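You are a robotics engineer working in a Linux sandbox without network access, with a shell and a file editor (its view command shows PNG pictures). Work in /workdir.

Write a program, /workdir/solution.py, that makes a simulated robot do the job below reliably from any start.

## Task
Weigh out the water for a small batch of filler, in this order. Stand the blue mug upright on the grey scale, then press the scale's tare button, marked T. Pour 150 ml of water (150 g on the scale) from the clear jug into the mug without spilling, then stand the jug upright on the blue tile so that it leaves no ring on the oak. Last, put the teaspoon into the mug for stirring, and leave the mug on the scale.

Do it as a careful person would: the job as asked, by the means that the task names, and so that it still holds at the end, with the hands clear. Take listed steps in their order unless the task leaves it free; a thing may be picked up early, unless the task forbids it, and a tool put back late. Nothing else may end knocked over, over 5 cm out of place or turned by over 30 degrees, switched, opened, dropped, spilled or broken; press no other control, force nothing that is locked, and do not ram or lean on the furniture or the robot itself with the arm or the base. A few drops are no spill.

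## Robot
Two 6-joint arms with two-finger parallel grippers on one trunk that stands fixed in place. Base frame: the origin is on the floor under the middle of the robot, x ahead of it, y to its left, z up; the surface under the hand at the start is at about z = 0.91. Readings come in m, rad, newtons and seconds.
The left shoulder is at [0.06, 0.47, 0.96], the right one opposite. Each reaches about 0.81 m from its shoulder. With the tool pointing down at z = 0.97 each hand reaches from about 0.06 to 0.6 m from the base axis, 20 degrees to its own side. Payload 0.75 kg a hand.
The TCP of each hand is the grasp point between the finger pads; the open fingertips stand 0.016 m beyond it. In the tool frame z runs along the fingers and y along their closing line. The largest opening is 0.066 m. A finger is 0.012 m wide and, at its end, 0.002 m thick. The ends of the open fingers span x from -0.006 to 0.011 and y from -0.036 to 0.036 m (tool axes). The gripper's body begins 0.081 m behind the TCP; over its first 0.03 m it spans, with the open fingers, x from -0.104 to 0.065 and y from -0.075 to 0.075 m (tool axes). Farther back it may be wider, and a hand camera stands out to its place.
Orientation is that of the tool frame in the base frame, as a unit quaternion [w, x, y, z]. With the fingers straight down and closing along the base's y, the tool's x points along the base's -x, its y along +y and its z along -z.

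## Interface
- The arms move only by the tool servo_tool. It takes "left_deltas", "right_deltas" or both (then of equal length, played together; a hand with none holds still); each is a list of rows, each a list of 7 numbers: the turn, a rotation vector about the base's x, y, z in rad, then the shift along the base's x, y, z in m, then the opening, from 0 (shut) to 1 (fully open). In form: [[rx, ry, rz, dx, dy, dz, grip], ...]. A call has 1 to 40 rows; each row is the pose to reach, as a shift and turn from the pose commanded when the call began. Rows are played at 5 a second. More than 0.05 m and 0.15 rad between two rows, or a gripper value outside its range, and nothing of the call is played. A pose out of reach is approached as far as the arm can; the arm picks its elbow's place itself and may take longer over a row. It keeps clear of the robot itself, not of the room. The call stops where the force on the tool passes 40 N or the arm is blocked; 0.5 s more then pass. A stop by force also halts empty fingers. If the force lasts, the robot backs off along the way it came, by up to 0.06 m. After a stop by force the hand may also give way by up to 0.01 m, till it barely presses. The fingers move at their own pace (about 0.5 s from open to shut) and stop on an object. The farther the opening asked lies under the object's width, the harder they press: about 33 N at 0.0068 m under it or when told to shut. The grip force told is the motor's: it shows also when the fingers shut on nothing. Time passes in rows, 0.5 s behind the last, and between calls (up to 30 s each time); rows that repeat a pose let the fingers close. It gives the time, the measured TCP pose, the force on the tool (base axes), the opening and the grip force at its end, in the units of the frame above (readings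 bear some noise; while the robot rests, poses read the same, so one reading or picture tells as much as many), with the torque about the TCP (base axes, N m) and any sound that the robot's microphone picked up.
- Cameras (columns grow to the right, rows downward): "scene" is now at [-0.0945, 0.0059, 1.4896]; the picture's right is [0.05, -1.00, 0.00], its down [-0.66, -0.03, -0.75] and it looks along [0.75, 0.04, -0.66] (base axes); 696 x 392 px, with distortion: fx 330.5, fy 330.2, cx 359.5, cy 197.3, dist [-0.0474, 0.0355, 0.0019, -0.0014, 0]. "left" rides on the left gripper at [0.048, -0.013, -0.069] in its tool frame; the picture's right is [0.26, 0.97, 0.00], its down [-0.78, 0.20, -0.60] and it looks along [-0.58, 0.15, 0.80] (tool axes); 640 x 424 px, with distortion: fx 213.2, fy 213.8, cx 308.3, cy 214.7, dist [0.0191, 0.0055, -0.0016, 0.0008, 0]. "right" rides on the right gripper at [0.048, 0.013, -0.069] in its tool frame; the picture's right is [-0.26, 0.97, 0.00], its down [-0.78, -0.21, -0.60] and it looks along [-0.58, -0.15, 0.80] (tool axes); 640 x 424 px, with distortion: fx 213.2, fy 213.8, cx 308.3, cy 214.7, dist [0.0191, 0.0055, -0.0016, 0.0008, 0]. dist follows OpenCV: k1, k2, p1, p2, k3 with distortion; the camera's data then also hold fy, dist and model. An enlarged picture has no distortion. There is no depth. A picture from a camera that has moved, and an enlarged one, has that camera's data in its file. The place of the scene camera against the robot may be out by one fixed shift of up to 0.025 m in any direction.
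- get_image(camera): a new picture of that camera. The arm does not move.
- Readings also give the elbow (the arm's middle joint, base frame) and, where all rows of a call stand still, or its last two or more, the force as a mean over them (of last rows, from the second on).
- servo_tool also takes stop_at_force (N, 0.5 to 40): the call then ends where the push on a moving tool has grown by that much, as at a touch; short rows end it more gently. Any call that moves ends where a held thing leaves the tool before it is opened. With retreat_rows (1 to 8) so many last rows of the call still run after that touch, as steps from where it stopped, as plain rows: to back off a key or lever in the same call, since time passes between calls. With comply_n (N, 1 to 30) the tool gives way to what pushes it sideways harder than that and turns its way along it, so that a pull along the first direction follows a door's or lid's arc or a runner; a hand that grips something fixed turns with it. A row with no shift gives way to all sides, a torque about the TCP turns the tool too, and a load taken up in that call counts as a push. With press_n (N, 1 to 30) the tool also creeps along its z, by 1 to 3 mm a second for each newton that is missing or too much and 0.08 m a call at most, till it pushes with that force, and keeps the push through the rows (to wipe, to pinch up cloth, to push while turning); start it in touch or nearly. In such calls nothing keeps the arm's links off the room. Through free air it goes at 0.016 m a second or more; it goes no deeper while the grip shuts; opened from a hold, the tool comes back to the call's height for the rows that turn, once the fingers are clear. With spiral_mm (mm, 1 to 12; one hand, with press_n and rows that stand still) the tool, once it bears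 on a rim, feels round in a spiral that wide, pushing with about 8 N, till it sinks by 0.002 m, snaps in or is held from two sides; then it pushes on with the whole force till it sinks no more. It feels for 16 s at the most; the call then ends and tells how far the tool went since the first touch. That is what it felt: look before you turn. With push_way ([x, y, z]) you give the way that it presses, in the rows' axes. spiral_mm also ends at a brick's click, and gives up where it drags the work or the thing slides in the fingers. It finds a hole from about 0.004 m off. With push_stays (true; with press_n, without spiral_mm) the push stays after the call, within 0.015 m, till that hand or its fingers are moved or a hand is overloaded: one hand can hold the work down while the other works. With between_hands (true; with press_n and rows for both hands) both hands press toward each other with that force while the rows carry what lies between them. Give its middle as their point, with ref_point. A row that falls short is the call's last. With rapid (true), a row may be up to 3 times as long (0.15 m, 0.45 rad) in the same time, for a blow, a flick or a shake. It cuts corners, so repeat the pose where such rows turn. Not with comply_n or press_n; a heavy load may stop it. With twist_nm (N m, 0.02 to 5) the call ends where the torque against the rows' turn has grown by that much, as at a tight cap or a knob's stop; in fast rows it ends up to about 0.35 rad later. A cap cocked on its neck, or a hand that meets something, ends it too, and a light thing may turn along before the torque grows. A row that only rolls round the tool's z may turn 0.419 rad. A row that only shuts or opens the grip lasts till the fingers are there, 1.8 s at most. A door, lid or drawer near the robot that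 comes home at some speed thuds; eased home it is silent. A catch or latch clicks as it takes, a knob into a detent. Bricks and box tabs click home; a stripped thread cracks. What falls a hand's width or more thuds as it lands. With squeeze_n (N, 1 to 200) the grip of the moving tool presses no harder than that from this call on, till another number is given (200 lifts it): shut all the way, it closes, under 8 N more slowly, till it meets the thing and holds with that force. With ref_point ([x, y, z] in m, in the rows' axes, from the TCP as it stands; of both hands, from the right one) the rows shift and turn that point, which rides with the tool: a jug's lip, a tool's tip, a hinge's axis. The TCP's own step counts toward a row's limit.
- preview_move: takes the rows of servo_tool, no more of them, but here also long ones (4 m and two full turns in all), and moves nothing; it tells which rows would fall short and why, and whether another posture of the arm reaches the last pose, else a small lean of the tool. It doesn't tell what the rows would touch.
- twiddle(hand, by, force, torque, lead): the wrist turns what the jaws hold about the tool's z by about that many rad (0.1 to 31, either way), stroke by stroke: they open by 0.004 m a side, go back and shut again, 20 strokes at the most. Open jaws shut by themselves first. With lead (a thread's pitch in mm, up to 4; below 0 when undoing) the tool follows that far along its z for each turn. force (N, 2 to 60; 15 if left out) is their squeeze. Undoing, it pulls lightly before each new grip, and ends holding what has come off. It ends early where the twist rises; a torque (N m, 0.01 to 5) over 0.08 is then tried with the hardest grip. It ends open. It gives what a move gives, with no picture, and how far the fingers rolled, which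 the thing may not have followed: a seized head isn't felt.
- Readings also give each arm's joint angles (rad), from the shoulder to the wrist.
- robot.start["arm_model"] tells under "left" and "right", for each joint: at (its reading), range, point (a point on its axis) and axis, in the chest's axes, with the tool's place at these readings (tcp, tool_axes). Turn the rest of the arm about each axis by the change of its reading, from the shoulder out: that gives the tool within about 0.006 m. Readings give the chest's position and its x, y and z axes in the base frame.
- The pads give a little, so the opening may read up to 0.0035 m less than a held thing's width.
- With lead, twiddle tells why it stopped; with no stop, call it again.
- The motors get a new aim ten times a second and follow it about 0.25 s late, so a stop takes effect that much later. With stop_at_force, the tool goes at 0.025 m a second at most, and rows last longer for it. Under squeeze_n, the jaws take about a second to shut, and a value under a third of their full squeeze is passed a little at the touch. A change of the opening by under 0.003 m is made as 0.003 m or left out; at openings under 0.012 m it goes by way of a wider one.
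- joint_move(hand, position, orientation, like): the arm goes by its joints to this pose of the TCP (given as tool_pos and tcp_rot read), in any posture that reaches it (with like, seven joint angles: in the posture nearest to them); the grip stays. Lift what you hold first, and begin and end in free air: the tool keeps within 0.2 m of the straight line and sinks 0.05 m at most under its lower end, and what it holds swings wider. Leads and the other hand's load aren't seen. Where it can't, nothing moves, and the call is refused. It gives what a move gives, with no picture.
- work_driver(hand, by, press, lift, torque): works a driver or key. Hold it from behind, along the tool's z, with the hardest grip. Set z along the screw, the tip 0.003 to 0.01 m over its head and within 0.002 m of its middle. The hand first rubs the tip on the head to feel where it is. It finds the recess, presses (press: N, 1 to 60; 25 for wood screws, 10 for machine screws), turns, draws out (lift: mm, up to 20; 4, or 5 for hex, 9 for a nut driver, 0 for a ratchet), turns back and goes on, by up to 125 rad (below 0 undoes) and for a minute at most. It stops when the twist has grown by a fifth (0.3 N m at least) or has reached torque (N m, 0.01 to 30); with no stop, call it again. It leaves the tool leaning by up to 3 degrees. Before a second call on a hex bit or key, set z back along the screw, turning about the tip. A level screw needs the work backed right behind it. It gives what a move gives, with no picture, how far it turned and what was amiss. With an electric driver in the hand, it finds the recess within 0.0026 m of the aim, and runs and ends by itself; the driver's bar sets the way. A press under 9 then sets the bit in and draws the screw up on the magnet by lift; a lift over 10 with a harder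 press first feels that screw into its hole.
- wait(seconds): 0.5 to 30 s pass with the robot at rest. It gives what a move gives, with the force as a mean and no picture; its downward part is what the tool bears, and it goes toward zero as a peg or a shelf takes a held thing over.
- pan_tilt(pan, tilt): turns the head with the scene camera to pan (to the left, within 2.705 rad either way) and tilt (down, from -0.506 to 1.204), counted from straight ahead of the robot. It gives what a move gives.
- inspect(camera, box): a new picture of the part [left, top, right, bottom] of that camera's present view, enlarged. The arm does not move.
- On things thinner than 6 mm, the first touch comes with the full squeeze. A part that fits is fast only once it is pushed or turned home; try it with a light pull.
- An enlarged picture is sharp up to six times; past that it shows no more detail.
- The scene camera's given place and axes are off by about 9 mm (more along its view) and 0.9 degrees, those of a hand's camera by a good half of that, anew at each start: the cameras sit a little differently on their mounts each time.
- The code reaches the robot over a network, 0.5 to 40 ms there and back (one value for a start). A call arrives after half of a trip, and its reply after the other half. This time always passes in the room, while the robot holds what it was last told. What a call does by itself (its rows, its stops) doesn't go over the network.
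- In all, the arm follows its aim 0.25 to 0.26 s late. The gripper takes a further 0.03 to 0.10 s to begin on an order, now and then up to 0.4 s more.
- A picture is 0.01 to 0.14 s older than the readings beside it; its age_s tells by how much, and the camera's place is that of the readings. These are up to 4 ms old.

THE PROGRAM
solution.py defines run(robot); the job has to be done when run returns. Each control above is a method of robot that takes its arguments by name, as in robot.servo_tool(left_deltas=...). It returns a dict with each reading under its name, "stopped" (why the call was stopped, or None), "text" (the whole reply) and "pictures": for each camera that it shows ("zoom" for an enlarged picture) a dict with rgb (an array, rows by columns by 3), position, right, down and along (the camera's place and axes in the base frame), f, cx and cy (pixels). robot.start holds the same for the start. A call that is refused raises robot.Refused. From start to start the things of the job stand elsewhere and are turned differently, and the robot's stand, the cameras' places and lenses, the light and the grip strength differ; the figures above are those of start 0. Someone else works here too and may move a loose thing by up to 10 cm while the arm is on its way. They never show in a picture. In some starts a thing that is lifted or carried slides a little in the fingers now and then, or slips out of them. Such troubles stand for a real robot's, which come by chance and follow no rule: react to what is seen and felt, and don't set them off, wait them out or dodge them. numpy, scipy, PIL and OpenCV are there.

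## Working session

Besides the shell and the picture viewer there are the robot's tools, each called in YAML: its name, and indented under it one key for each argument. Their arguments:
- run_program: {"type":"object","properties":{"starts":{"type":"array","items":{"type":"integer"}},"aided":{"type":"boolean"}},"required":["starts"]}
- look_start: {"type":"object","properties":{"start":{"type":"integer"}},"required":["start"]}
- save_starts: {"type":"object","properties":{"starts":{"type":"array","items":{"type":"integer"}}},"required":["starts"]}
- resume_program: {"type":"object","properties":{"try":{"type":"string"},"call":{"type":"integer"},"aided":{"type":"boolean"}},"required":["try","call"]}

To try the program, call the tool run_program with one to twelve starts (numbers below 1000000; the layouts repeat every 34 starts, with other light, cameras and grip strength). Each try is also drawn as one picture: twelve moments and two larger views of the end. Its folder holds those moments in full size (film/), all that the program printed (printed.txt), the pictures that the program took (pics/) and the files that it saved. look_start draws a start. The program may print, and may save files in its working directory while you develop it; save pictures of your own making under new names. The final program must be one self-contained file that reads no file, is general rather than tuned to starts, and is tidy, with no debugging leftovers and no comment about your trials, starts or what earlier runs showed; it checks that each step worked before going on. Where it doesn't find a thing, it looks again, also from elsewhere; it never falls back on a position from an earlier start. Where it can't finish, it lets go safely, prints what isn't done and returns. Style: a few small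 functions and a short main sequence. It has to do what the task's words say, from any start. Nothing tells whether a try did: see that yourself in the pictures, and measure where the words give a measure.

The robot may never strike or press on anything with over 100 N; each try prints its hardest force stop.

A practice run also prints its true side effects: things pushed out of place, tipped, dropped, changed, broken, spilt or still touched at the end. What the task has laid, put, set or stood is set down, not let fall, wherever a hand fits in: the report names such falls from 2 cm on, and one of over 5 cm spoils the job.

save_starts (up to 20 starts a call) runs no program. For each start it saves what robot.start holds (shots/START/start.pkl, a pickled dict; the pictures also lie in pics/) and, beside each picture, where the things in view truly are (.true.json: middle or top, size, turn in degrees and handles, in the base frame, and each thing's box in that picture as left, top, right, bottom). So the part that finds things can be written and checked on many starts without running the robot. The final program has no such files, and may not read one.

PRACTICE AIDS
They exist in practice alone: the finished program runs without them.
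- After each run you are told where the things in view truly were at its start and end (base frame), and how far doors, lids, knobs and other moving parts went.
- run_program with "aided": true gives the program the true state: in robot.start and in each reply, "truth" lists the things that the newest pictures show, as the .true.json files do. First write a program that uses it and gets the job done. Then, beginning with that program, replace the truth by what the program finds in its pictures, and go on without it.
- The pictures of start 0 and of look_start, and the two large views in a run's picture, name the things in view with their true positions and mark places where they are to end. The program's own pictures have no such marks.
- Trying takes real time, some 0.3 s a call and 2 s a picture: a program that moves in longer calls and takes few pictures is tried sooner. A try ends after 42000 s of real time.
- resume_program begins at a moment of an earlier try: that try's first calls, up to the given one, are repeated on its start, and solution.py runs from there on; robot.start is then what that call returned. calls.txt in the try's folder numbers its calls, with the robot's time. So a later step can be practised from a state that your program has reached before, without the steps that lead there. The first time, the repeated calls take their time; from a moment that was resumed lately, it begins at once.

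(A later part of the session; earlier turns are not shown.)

```bash
cd /workdir; ls; ls parts dev runs; wc -l parts/*.py; cat dev/build.sh
```

```text
dev
parts
pics
runs
shots
solution.py
start0
dev:
Z3.pkl
__pycache__
build.sh
corr.pkl
dbg.py
ed.py
fake.py
hand.py
kin.py
lay.py
looks.pkl
m1.png
m2.png
maps.pkl
models.py
montage.py
sol.py
t1.py
t10.py
t11.py
t12.py
t13.py
t14.py
t15.py
t16.py
t17.py
t18.py
t19.py
t2.py
t20.py
t21.py
t22.py
t23.py
t24.py
t25.py
t26.py
t27.py
t3.py
t4.py
t5.py
t6.py
t7.py
t8.py
t9.py
test_full.py
test_pour.py
vis.py
which

parts:
p1.py
p2.py
p3.py
p4.py
p5.py
p6.py
p7.py

runs:
002_start3
003_start3
004_start3
004_start7
005_start3
005_start7
006_start1
007_start0
007_start1
007_start10
007_start11
007_start2
007_start4
007_start5
007_start6
007_start8
007_start9
008_start12
008_start13
008_start14
008_start15
008_start16
008_start17
008_start18
008_start19
008_start37
008_start41
009_start10
009_start3
010_start10
011_start10
012_start10
013_start10
014_start10
015_start10
016_start10
017_start0
017_start10
018_start10
019_start0
  109 parts/p1.py
  213 parts/p2.py
  228 parts/p3.py
  173 parts/p4.py
  233 parts/p5.py
  200 parts/p6.py
  337 parts/p7.py
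 1493 total
cat /workdir/parts/p*.py > /workdir/dev/sol.py
```

```bash
cd /workdir; cat parts/p1.py parts/p2.py
```

```text
"""Weigh out the water for a batch of filler.

The head camera maps the table, each hand's camera tells where that hand truly is in the map, and
every move is planned against the map. The pour is steered by reading the scale's display.
Poses are 4x4 matrices; a thing's frame stands at its foot, with x along its handle or length.
"""
from contextlib import suppress
from itertools import islice, product

import cv2
import numpy as np
from scipy.linalg import block_diag
from scipy.spatial.transform import Rotation

TARGET = 150
TABLE = 0.91
TURN = 2 * np.pi
RADIUS = dict(mug=0.039, jug=0.0425, cup=0.0435)
HEIGHT = dict(mug=0.095, jug=0.12, cup=0.113, scale=0.018, tile=0.008, spoon=0.014)
HALF = dict(scale=(0.085, 0.11), tile=(0.075, 0.0375), spoon=(0.07, 0.015))
BASE = dict(mug='scale', jug='tile')
WEIGHT = dict(mug=2.9, jug=3.5, spoon=0.2)
BUTTON = np.array([0.055, -0.086, 0.021])
DISPLAY = np.array([0.0, -0.085, 0.018])


class Trouble(Exception):
    """A step can't be finished."""


class Stopped(Trouble):
    """The robot has cut a move short."""


# ------------------------------------------------------------------------------------- geometry

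def rot(axis, angle):
    """The pose turned about x, y or z."""
    i, j = dict(x=(1, 2), y=(2, 0), z=(0, 1))[axis]
    pose = np.eye(4)
    pose[i, i] = pose[j, j] = np.cos(angle)
    pose[j, i], pose[i, j] = np.sin(angle), -np.sin(angle)
    return pose


def shift(x=0.0, y=0.0, z=0.0):
    pose = np.eye(4)
    pose[:3, 3] = x, y, z
    return pose


def inv(pose):
    return np.linalg.inv(pose)


def flat(x, y, yaw, z=TABLE):
    return shift(x, y, z) @ rot('z', yaw)


def heading(vector):
    return np.arctan2(vector[1], vector[0])


def put(pose, points):
    return np.asarray(points) @ pose[:3, :3].T + pose[:3, 3]


def nudge(pose, step):
    """The pose shifted by step[:3] and turned about its own origin by step[3:], in base axes."""
    moved = shift(*(pose[:3, 3] + step[:3]))
    moved[:3, :3] = cv2.Rodrigues(np.array(step[3:6], float))[0] @ pose[:3, :3]
    return moved


def gap(start, end):
    """The step that nudges start into end."""
    turn = Rotation.from_matrix(end[:3, :3] @ start[:3, :3].T)
    return np.r_[end[:3, 3] - start[:3, 3], turn.as_rotvec()]


def size(vector):
    return np.linalg.norm(vector, axis=-1)


def arc(radius, z, count, first=0.0, last=TURN):
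    angles = np.linspace(first, last, count)
    return np.c_[radius * np.cos(angles), radius * np.sin(angles), np.full(count, z)]


def grid(*axes):
    return np.array(list(product(*axes)), float)


def through(corners, step):
    """Evenly spaced points on the polyline through the corners."""
    corners = np.asarray(corners, float)
    run = np.r_[0, np.cumsum(size(np.diff(corners, axis=0)))]
    marks = np.linspace(0, run[-1], max(2, round(run[-1] / step) + 1))
    return np.stack([np.interp(marks, run, column) for column in corners.T], 1)


def outline(length, width, corner, z, step):
    """A rectangle with rounded corners, counter-clockwise."""
    bends = [arc(corner, z, 5, k * TURN / 4, (k + 1) * TURN / 4)
             + [sx * (length / 2 - corner), sy * (width / 2 - corner), 0]
             for k, (sx, sy) in enumerate([(1, 1), (-1, 1), (-1, -1), (1, -1)])]
    return through(np.vstack(bends + [bends[0][:1]]), step)


# --------------------------------------------------------------------------------------- shapes
# An edge is a row of point and tangent. Which edges show depends on the eye's place.

HANDLE = dict(
    mug=through([[0.042, 0, 0.076], [0.054, 0, 0.08], [0.066, 0, 0.074], [0.0725, 0, 0.058],
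                 [0.069, 0, 0.04], [0.059, 0, 0.026], [0.043, 0, 0.016]], 0.006),
    jug=through([[0.043, 0, 0.104], [0.069, 0, 0.103], [0.079, 0, 0.092], [0.0775, 0, 0.04],
                 [0.068, 0, 0.028], [0.04, 0, 0.025]], 0.006))
WALL = dict(mug=(0.039, 0.039), jug=(0.0343, 0.0388), cup=(0.0345, 0.04))
SPOON_BOWL = arc(1, 0, 25) * [0.0225, 0.0145, 0] + [0.048, 0, 0.009]
SPOON_SIDE = through([[-0.068, 0.004, 0.001], [-0.05, 0.0045, 0.001], [-0.03, 0.004, 0.003],
                      [0.0, 0.0026, 0.009], [0.02, 0.002, 0.012]], 0.006)
SCALE_TOP = outline(0.17, 0.22, 0.02, 0.0175, 0.009)
SCALE_FACE = [outline(0.06, 0.024, 0.0005, 0, 0.004) + DISPLAY, arc(0.009, -0.0015, 13) + BUTTON]
TILE_TOP = outline(0.15, 0.075, 0.0005, 0.008, 0.008)


def curves(*lines):
    return np.vstack([np.c_[line, np.gradient(line, axis=0)] for line in lines])


def plate_edges(top, low, eye):
    edges = curves(top)
    facing = (eye[0] - edges[:, 0]) * edges[:, 4] > (eye[1] - edges[:, 1]) * edges[:, 3]
    edges[facing, 2] = low
    return edges


def wall_edges(name, eye):
    (foot, top), height, front = WALL[name], HEIGHT[name], heading(eye)
    half = np.arccos(np.clip((foot + (top - foot) * eye[2] / height) / size(eye[:2]), 0.01, 0.9))
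    low, high = arc(foot, 0, 2, front - half, front + half), arc(top, height, 2, front - half, front + half)
    sides = np.linspace(low, high, 16)[1:-1]
    return curves(sides[:, 0], sides[:, 1],
                  arc(RADIUS[name] - 0.0007, height - 0.0007, 20, front + 1.6, front + 4.68),
                  arc(RADIUS[name] - 0.0018, height, 14 if name == 'mug' else 6, front - 1.3, front + 1.3),
                  arc(foot - 0.0008 * (name == 'mug'), 0.0015, 14, front - half + 0.2, front + half - 0.2))


def handle_edges(name, eye):
    middle = HANDLE[name]
    across = np.cross(np.gradient(middle, axis=0), eye - middle)
    across *= np.array([0.005, 0.007, 0.005]) / size(across)[:, None]
    edges = curves(middle + across, middle - across)
    if name == 'mug':
        edges[hidden_by('mug', np.eye(4), edges[:, :3], eye), 2] = 10
    return edges


def hidden_by(name, pose, points, eye, more=0.0):
    """Which points a vessel hides from the eye."""
    points, eye = put(inv(pose), points), put(inv(pose), eye)
    rays = (eye - points) / size((eye - points)[:, :2])[:, None]
    nearest = -(points * rays)[:, :2].sum(1)
    chord = nearest ** 2 - size(points[:, :2]) ** 2 + (RADIUS[name] + more) ** 2
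    entry = nearest - np.sqrt(np.abs(chord))
    return (chord > 0) & (nearest > 0) & (points[:, 2] + entry * rays[:, 2] < HEIGHT[name] + more)


def edges_of(name, pose, camera, handle=True):
    """The edges of a thing at this pose, in the base frame."""
    eye = put(inv(pose), camera[:3, 3])
    if name == 'scale':
        edges = np.vstack([plate_edges(SCALE_TOP, 0.011, eye), curves(*SCALE_FACE)])
    elif name == 'tile':
        edges = plate_edges(TILE_TOP, 0.005, eye)
    elif name == 'spoon':
        edges = curves(SPOON_BOWL, SPOON_SIDE, SPOON_SIDE * [1, -1, 1])
    elif handle and name in HANDLE:
        edges = np.vstack([wall_edges(name, eye), handle_edges(name, eye)])
    else:
        edges = wall_edges(name, eye)
    return np.c_[put(pose, edges[:, :3]), edges[:, 3:] @ pose[:3, :3].T]


def patch_of(name):
    """Points on a thing and points just beside it; a vessel is taken to face the camera with its x."""
    if name in RADIUS:
        foot, top = WALL[name]
        wall = [arc(foot + (top - foot) * k, HEIGHT[name] * k, 5, -1.1, 1.1) for k in (0.1, 0.35, 0.6, 0.85)]
        beside = [grid([0], [-top - 0.01, top + 0.01], HEIGHT[name] * np.array([0.3, 0.55, 0.8])),
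                  arc(foot + 0.012, 0, 6, -1.3, 1.3), arc(top + 0.012, HEIGHT[name], 6, 1.9, 4.4)]
        return np.vstack(wall), np.vstack(beside)
    if name == 'spoon':
        bowl, stem = SPOON_BOWL[:-1:2] - [0.048, 0, 0], SPOON_SIDE[::2] * [1, 0, 1] - [0.048, 0, 0]
        return (np.vstack([bowl * [0.75, 0.7, 1], stem]),
                np.vstack([bowl[[0, 1, 2, 3, 4, 8, 9, 10, 11]] * [1.4, 1.7, 1], stem + [0, 0.014, 0],
                           stem - [0, 0.014, 0]]))
    length, width = (0.17, 0.22) if name == 'scale' else (0.15, 0.075)
    inner, outer = (outline(length + more, width + more, 0.02, HEIGHT[name] / 2, 0.025) for more in (-0.025, 0.025))
    return np.vstack([inner, inner[::3] * [0.5, 0.4, 1]]), outer


# ------------------------------------------------------------------------------------- pictures

class View:
    """A picture with its camera. The mask marks what is hidden in it."""

    def __init__(self, picture, finest=1e4):
        scale = min(1.0, finest / picture['f'])
        self.rgb = cv2.resize(picture['rgb'], None, fx=scale, fy=scale, interpolation=cv2.INTER_AREA)
        self.focal = np.array([picture['f'], picture.get('fy', picture['f'])]) * scale
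        self.centre = (np.array([picture['cx'], picture['cy']]) + 0.5) * scale - 0.5
        self.lens = picture.get('dist', np.zeros(5))
        self.camera = shift(*picture['position'])
        axes = np.c_[picture['right'], picture['down'], picture['along']]
        self.camera[:3, :3] = Rotation.from_matrix(axes).as_matrix()
        log = cv2.GaussianBlur(np.log(self.rgb.astype(np.float32) + 8), (0, 0), 0.8)
        self.colour = log @ np.float32([[0.33, -1.6, -1.2], [0.34, 0, 2.4], [0.33, 1.6, -1.2]])
        self.extent = np.array(self.rgb.shape[1::-1])
        self.mask, self.oak = np.zeros(self.rgb.shape[:2], np.uint8), 0.0

    def project(self, points, camera=None):
        camera = self.camera if camera is None else camera
        local = (np.asarray(points) - camera[:3, 3]) @ camera[:3, :3]
        x, y = (local[..., k] / np.maximum(local[..., 2], 1e-3) for k in (0, 1))
        k1, k2, p1, p2, _ = self.lens
        r = np.minimum(x * x + y * y, 6)
        bulge = 1 + k1 * r + k2 * r * r
        pixels = np.stack([x * bulge + 2 * p1 * x * y + p2 * (r + 2 * x * x),
                           y * bulge + 2 * p2 * x * y + p1 * (r + 2 * y * y)], -1)
        return np.clip(pixels * self.focal + self.centre, -5000, 5000)

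    def box_round(self, points):
        pixels = self.project(points)
        half = self.extent / 2 * np.clip((np.ptp(pixels, axis=0) / self.extent).max(), 1 / 6, 1)
        middle = np.clip((pixels.min(0) + pixels.max(0)) / 2, half, self.extent - half)
        return [int(k) for k in (*(middle - half), *(middle + half))]

    def sample(self, image, pixels):
        pixels = np.float32(pixels).reshape(len(pixels), -1, 2)
        return cv2.remap(image, pixels, None, cv2.INTER_LINEAR, borderMode=cv2.BORDER_REPLICATE)

    def find_oak(self):
        """Note how blue the bare table looks."""
        pixels = self.project(grid(np.arange(0.3, 0.7, 0.01), np.arange(-0.4, 0.4, 0.01), [TABLE]))
        seen = self.sample(self.colour, pixels)[self.shows(pixels), 0, 1]
        self.oak = np.median(seen) if len(seen) else 0.0

    def shows(self, pixels):
        inside = ((pixels > 3) & (pixels < self.extent - 4)).all(-1)
        return inside & (self.sample(self.mask, pixels).reshape(inside.shape) == 0)

    def hide(self, points):
        cv2.fillConvexPoly(self.mask, cv2.convexHull(np.int32(self.project(points))), 1)

    def hide_balls(self, balls):
        depths = put(inv(self.camera), balls[:, :3])[:, 2]
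        for pixel, radius, depth in zip(self.project(balls[:, :3]), balls[:, 3], depths):
            if depth > 0.1:
                cv2.circle(self.mask, (int(pixel[0]), int(pixel[1])), int(self.focal[0] * (radius + 0.003) / depth), 1, -1)

    def trace(self, edges, camera=None):
        """Where the edges lie in the picture, and their normals there."""
        pixels = self.project(edges[..., :3], camera)
        along = self.project(edges[..., :3] + 0.01 * edges[..., 3:], camera) - pixels
        return pixels, along[..., ::-1] * [1, -1] / (size(along)[..., None] + 1e-12)

    def agreement(self, pixels, normals, blur=1.0, unseen=0.0):
        """For each of several guesses, how well the picture's edges run with the guessed ones."""
        smooth = cv2.GaussianBlur(self.colour, (0, 0), blur) * blur
        dx, dy = (self.sample(cv2.Sobel(smooth, -1, *way) / 8, pixels) for way in ((1, 0), (0, 1)))
        nx, ny = normals[..., :1], normals[..., 1:]
        across, along = size(dx * nx + dy * ny), size(dx * ny - dy * nx)
        return np.where(self.shows(pixels), (across - along) / (across + along + 0.05), unseen).mean(1)

    def snap(self, pixels, normals, reach):
        """The strongest edge near each pixel, and how far it is to be trusted."""
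        steps = np.arange(-reach - 1, reach + 1.01, 0.5)
        line = pixels[:, None] + steps[:, None] * normals[:, None]
        along = normals[:, None, ::-1] * [1, -1]
        profile = sum(self.sample(self.colour, line + k * along) for k in (-1.5, 0, 1.5)) / 3
        slope, steps = size(profile[:, 4:] - profile[:, :-4]), steps[2:-2]
        best = np.clip((slope * np.exp(-0.8 * (steps / reach) ** 2)).argmax(1), 1, len(steps) - 2)
        before, peak, after = (slope[np.arange(len(best)), best + k] for k in (-1, 0, 1))
        offset = steps[best] + np.clip((after - before) / np.maximum(2 * peak - before - after, 1e-6), -2, 2) / 4
        return pixels + offset[:, None] * normals, self.shows(pixels) * np.minimum(peak / 0.12, 1)


def fit_edges(views, model, spread, reaches, start=None):
    """Fit x, known to lie near 0 within spread, so that model(x, i) = (camera, edges) matches view i.

    Gives x, the share of the visible edge points that match, their number, and the covariance of x.
    """
    spread = np.asarray(spread, float)
    x = np.zeros(len(spread)) if start is None else np.array(start, float)

    def traced(x):
        return [view.trace(*model(x, i)[::-1]) for i, view in enumerate(views)]

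    for reach in reaches:
        traces = traced(x)
        normals = np.vstack([normal for _, normal in traces])
        snaps = [view.snap(*trace, reach) for view, trace in zip(views, traces)]
        found, trust = (np.concatenate(part) for part in zip(*snaps))

        def misfit(x):
            return ((np.vstack([pixels for pixels, _ in traced(x)]) - found) * normals).sum(1) * trust

        blur = np.concatenate([view.focal[0] * 0.0005 / size(edges[:, :3] - camera[:3, 3])
                               for i, view in enumerate(views) for camera, edges in [model(x, i)]])
        miss, noise = misfit(x), np.hypot(max(0.35, reach / 5), blur)
        slopes = np.stack([(misfit(x + 1e-4 * step) - miss) / 1e-4 for step in np.diag(spread)], 1)
        slopes[np.abs(slopes).max(1) > 3000] = 0
        for _ in range(4):
            weight = 1 / (noise ** 2 + miss ** 2)
            normal = slopes.T @ (weight[:, None] * slopes) + np.eye(len(x))
            x = x - spread * np.linalg.solve(normal, slopes.T @ (weight * miss) + x / spread)
            miss = misfit(x)
    matches = np.sum((np.abs(miss) < np.hypot(0.7, blur) * trust) & (trust > 0.5))
    return x, matches / max(np.sum(trust > 0), 20), matches, np.linalg.inv(normal) * np.outer(spread, spread)
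```

```bash
cd /workdir; cat parts/p3.py
```

```text
# -------------------------------------------------------------------------------------- the map

BLUENESS = dict(mug=(1.6, 9), scale=(0.25, 1.0), jug=(0.52, 1.2), tile=(0.7, 1.8), cup=(0.1, 0.7))
WORKTOP = (0.2, -0.56), (0.92, 0.5)


def hull_of(name, pose, more=0.004):
    """Points that enclose a thing."""
    if name in RADIUS:
        points = np.vstack([arc(RADIUS[name] + more, z, 16) for z in (0, HEIGHT[name] + more)])
    else:
        points = grid(*[(-k - more, k + more) for k in HALF[name]], (0, HEIGHT[name]))
    return put(pose, points)


def lies_on(name, pose, points, inset=0.0):
    return (np.abs(put(inv(pose), points)[..., :2]) < np.array(HALF[name]) - inset).all(-1)


def without(things, *names):
    return {name: pose for name, pose in things.items() if name not in names}


def likeness(view, name):
    """For each pixel, from 0 to 1, how much it looks like the thing and not like oak."""
    if name == 'spoon':
        light = view.colour[..., 0]
        fine = np.abs(light - cv2.GaussianBlur(light, (0, 0), view.focal[0] / 300))
        return np.clip(cv2.GaussianBlur(fine, (0, 0), view.focal[0] / 500) / 0.08, 0, 1)
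    blue = view.colour[..., 1] - view.oak
    low, high = BLUENESS[name]
    return np.clip(np.minimum((blue - low) / 0.3 + 0.5, (high - blue) / 0.3 + 0.5), 0, 1)


def scan(view, name, spots):
    """The few likeliest poses of a thing among these spots of the table, with their scores."""
    image = (2 * likeness(view, name) - 1) * (view.mask == 0)
    inside, beside = patch_of(name)
    spots = spots[view.sample(image, view.project(spots + inside.mean(0) * [0, 0, 1]))[:, 0] > -0.2]
    if not len(spots):
        return []
    if name in RADIUS:
        yaws = heading((view.camera[:3, 3] - spots).T)[None]
    else:
        yaws = np.arange(0, TURN if name == 'spoon' else np.pi, 0.09)[:, None].repeat(len(spots), 1)
    weights = np.r_[np.full(len(inside), 0.5 / len(inside)), np.full(len(beside), -0.5 / len(beside))]
    turned = (np.vstack([inside, beside]) @ Rotation.from_rotvec(row[:, None] * [0, 0, -1]).as_matrix() for row in yaws)
    scores = np.array([view.sample(image, view.project(spots[:, None] + points)) @ weights for points in turned])
    found, floor = [], max(0.3, scores.max() - 0.2)
    while scores.max() > floor and len(found) < 3:
        row, k = np.unravel_index(scores.argmax(), scores.shape)
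        found.append((scores.max(), shift(*spots[k]) @ rot('z', yaws[row, k]) @ shift(-0.048 * (name == 'spoon'))))
        scores[:, size(spots - spots[k]) < 0.06] = 0
    return found


def slide(view, name, pose):
    """Move a rough pose over the table to where its edges agree best with the picture."""
    steps = grid(*[np.arange(-9, 10) * 0.0035] * 2, *[[0]] * 4)
    poses = [pose @ rot('z', turn) for turn in ([0] if name in RADIUS else np.arange(-3, 4) * 0.045)]
    edges = np.vstack([edges_of(name, turned, view.camera, False) + steps[:, None] for turned in poses])
    row, k = divmod(view.agreement(*view.trace(edges), 2).argmax(), len(steps))
    return nudge(poses[row], steps[k])


def spin(views, name, pose, bonus=0.0):
    """Turn a pose on the spot until handle or display lies where the pictures show it; bonus favours staying."""
    poses = [pose @ rot('z', turn) for turn in np.arange(0, TURN, np.pi if name == 'scale' else 0.05)]
    scores = np.zeros(len(poses))
    for view in views:
        scores += view.agreement(*view.trace(np.array([edges_of(name, p, view.camera) for p in poses])), 1.2, 0.15)
    if name == 'mug':
        view, points = views[0], np.vstack([put(p, HANDLE[name]) for p in poses])
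        blue = view.sample(view.colour, view.project(points))[:, 0, 1] - view.oak
        paler = np.abs(blue / np.percentile(blue, 90) - 0.57) < 0.2
        seen = view.shows(view.project(points)) & ~hidden_by(name, pose, points, view.camera[:3, 3], 0.002)
        scores += ((2 * paler - 1) * seen).reshape(len(poses), -1).mean(1) / 2
    scores[0] += bonus
    return poses[scores.argmax()]


def refine(view, name, pose, spread, reaches, handle=True):
    """Fit a thing's pose, free within spread, to the picture. Gives it with the share of matching edges."""
    def model(x, _):
        return view.camera, edges_of(name, nudge(pose, x), view.camera, handle)

    step, share, *_ = fit_edges([view], model, np.array(spread) + 1e-6, reaches)
    return nudge(pose, step), share


def locate(view, name, pose, lift=0.0):
    """From a rough pose of a thing on the table to the exact one, with the share of matching edges."""
    spread = [0.02, 0.02, lift, 0, 0, 0.2]
    pose, share = refine(view, name, slide(view, name, pose), spread, [10, 8, 6, 4, 3, 2] if lift else [4, 3, 2], False)
    if name in ('scale', *HANDLE):
        pose, share = refine(view, name, spin([view], name, pose), spread, [3, 2, 2])
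    return pose, share


def match(view, name, pose):
    """The share of a thing's edges that the picture shows at this pose; None if too few are in sight."""
    if view.shows(view.project(edges_of(name, pose, view.camera)[:, :3])).sum() < 30:
        return None
    return refine(view, name, pose, [0.001] * 3 + [0, 0, 0.02], [3, 2])[1]


# The display's digits 0 to 9 and its g, as bitmaps of 26 rows by 16 columns.
GLYPHS = np.unpackbits(np.frombuffer(bytes.fromhex(
    '07e00ff81ffc1e3c3c1e3c1e3c1e3c1e3c1e3c1e3c1e3c1e3c1e3c1e3c1e3c1e1e3c1ffc0ff807f0000000000000000000000000'
    '03e00fe01fe03fe039e001e001e001e001e001e001e001e001e001e001e001e003e03ffe3fff3ffe000000000000000000000000'
    '07f01ffc1ffc3e3e3c1e181e001e003e007c00fc01f803f007c00f801f003e003e007ffe7fff7ffe000000000000000000000000'
    '0ff01ff83ffc7c3e783e001e003e003c03f803f003f801fc003e001e781e781e7e3e3ffe1ffc0ff0000000000000000000000000'
    '007c00fc01fc01fc03fc03fc073c0f3c0e3c1c3c3c3c383c787c7fff7fff7fff003c003c003c0038000000000000000000000000'
    '1ffc3ffe3ffe3e003c003c003c003ff83ffc3ffe3e3e001f001f000f001f7c1e3e3e3ffe1ffc07f0000000000000000000000000'
    '03f00ff81ffc1f3e3e1c3c003c003ce07ff87ffc7e3e7c1e7c1e3c1f3c1e3c1e1e3e1ffe0ffc07f0000000000000000000000000'
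    '3ffe7ffe3ffe001e001e003c0078007800f000f001e001e003c003c007c007800780078007800700000000000000000000000000'
    '07f01ffc3ffc3e3e3c1e3c1e3c1e3e3e0ffc0ff81ffc3e3e3c1e7c1f7c1f7c1f3c1e3ffe1ffc0ff8000000000000000000000000'
    '07f01ff81ffc3e3e3c1e7c1e7c1e7c1e3c1f3e3f3fff1fff0fde001e001e1c1e3e3c3ffc1ff80fe0000000000000000000000000'
    '000000000000000000001fce3ffe3e7e7c3e781e781e781e781e781e781e781e7c3e3ffe3ffe0f9e001e001e3c3e3ffc1ff80ff0'
), np.uint8)).reshape(11, 26, 16).astype(np.float32)


def display_corners(scale, more=0.0):
    return put(scale, DISPLAY + grid((-0.026 - more, 0.026 + more), (-0.008 - more, 0.008 + more), [0]))


def read_display(view, scale):
    """The share of the display's ink that the best reading explains, and that reading in grams."""
    grey, readings = cv2.GaussianBlur(view.rgb.mean(2, dtype=np.float32) + 1, (0, 0), 0.5), []
    glyphs = [cv2.GaussianBlur(glyph, (0, 0), 0.7, borderType=cv2.BORDER_CONSTANT) for glyph in GLYPHS]
    for count, cell in ((1, 0.000757), (2, 0.000757), (3, 0.000695)):
        spots = grid(20.5 - np.arange(42), np.arange(92) - 45.5, [0])[:, [1, 0, 2]] * cell + DISPLAY
        face = view.sample(grey, view.project(put(scale, spots)).reshape(42, 92, 2))
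        ink = 1 - face / cv2.morphologyEx(face, cv2.MORPH_CLOSE, np.ones((9, 9)))
        ink /= np.percentile(ink[8:-8, 8:-8], 96) + 1e-3
        gains = np.array([2 * cv2.matchTemplate(ink, glyph, cv2.TM_CCORR) - np.sum(glyph ** 2) for glyph in glyphs])
        first = 25 - 8 * count
        digits = np.array([gains[:10, :, first + 16 * k:][..., :17] for k in range(count)])
        gain = digits.max(1).sum(0) + gains[10, :, first + 16 * count + 9:][:, :17]
        row, column = np.unravel_index(gain.argmax(), gain.shape)
        share = gain.max() / (np.sum(ink[row:row + 26, column:column + 76] ** 2) + 1)
        readings.append((share, int(''.join(map(str, digits[:, :, row, column].argmax(1))))))
    return max(readings)


class Table:
    """The places of the things, as the head camera sees them, and the state of the work."""

    def __init__(self, robot):
        self.robot, self.things, self.views, self.arms = robot, {}, {}, []
        self.correction, self.wide = np.eye(4), None
        self.wet, self.blind, self.grams = False, False, 0

    def face(self):
        self.robot.pan_tilt(pan=0.0, tilt=0.75)
        self.wide = View(self.robot.get_image(camera='scene')['pictures']['scene'])
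        self.wide.camera = self.correction @ self.wide.camera
        self.wide.find_oak()

    def zoom(self, points, name=None, finest=950):
        """An enlarged picture of these points, in which all that may cover the named thing is masked."""
        view = View(self.robot.inspect(camera='scene', box=self.wide.box_round(points))['pictures']['zoom'], finest)
        view.camera, view.oak = self.correction @ view.camera, self.wide.oak
        for other, pose in without(self.things, name).items():
            if name and other in RADIUS and size(pose[:2, 3]) < size(points.mean(0)[:2]) + 0.1:
                view.hide(hull_of(other, pose))
        for arm in self.arms:
            view.hide_balls(arm.balls())
            if name and arm.load not in (None, name):
                view.hide(hull_of(arm.load, arm.pose() @ arm.hold))
        return view

    def search(self, name, eye):
        """Look for a thing all over the table, with the head or a hand as the eye; True if it was found."""
        overview = eye.zoom(grid(*zip(*WORKTOP), [TABLE, TABLE + 0.1]), name)
        spots = grid(*[np.arange(*span, 0.005 if name == 'spoon' else 0.008) for span in zip(*WORKTOP)], [TABLE])
        spots = spots[overview.shows(overview.project(spots + [0, 0, HEIGHT[name] / 2]))]
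        for other, pose in without(self.things, name).items():
            if BASE.get(name) == other:
                spots[lies_on(other, pose, spots), 2] += HEIGHT[other]
            elif BASE.get(other) != name:
                overview.hide(hull_of(other, pose))
        found = []
        for score, rough in scan(overview, name, spots):
            view = eye.zoom(hull_of(name, rough, 0.05 if name in HANDLE else 0.02), name)
            pose, share = locate(view, name, rough, 0 if self.views else 0.03)
            if share > (0.6 if name == 'cup' else 0.36):
                found.append((score + share, pose, view))
        if found:
            _, self.things[name], view = max(found, key=lambda entry: entry[0])
            if eye is self:
                self.views.setdefault(name, view)
        return bool(found)

    def update(self, name):
        """Find a thing again near where it was; True if it is there."""
        pose = self.things[name]
        view = self.zoom(hull_of(name, pose, 0.05 if name in HANDLE else 0.02), name)
        if match(view, name, pose) is None:
            return True
        pose, share = refine(view, name, pose, [0.004, 0.004, 0, 0, 0, 0.04], [5, 3, 2, 2])
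        if share < 0.45:
            pose, share = max((pose, share), locate(view, name, pose), key=lambda entry: entry[1])
        if share > 0.36:
            self.things[name] = pose
        return share > 0.36

    def level(self):
        """Correct the head camera's height and tilt so that the things have their known sizes."""
        names = [name for name in self.views if name not in ('cup', 'spoon')]
        views, pivot = [self.views[name] for name in names], shift(0.55, 0, TABLE)
        lift = np.mean([self.things[name][2, 3] for name in names]) - TABLE

        def change(x):
            return nudge(pivot, np.r_[0, 0, x[0] - lift, x[1:3], 0]) @ inv(pivot)

        def placed(x, i):
            return shift(*x[3 + 3 * i:5 + 3 * i], -lift) @ self.things[names[i]] @ rot('z', x[5 + 3 * i])

        def model(x, i):
            camera = change(x) @ views[i].camera
            return camera, edges_of(names[i], placed(x, i), camera)

        x = fit_edges(views, model, [0.02, 0.015, 0.015] + [0.03, 0.03, 0.1] * len(names), [4, 3, 2, 2])[0]
        self.things.update({name: placed(x, i) for i, name in enumerate(names)})
        self.correction = change(x) @ self.correction
        for view in views + [self.wide]:
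            view.camera = change(x) @ view.camera
```

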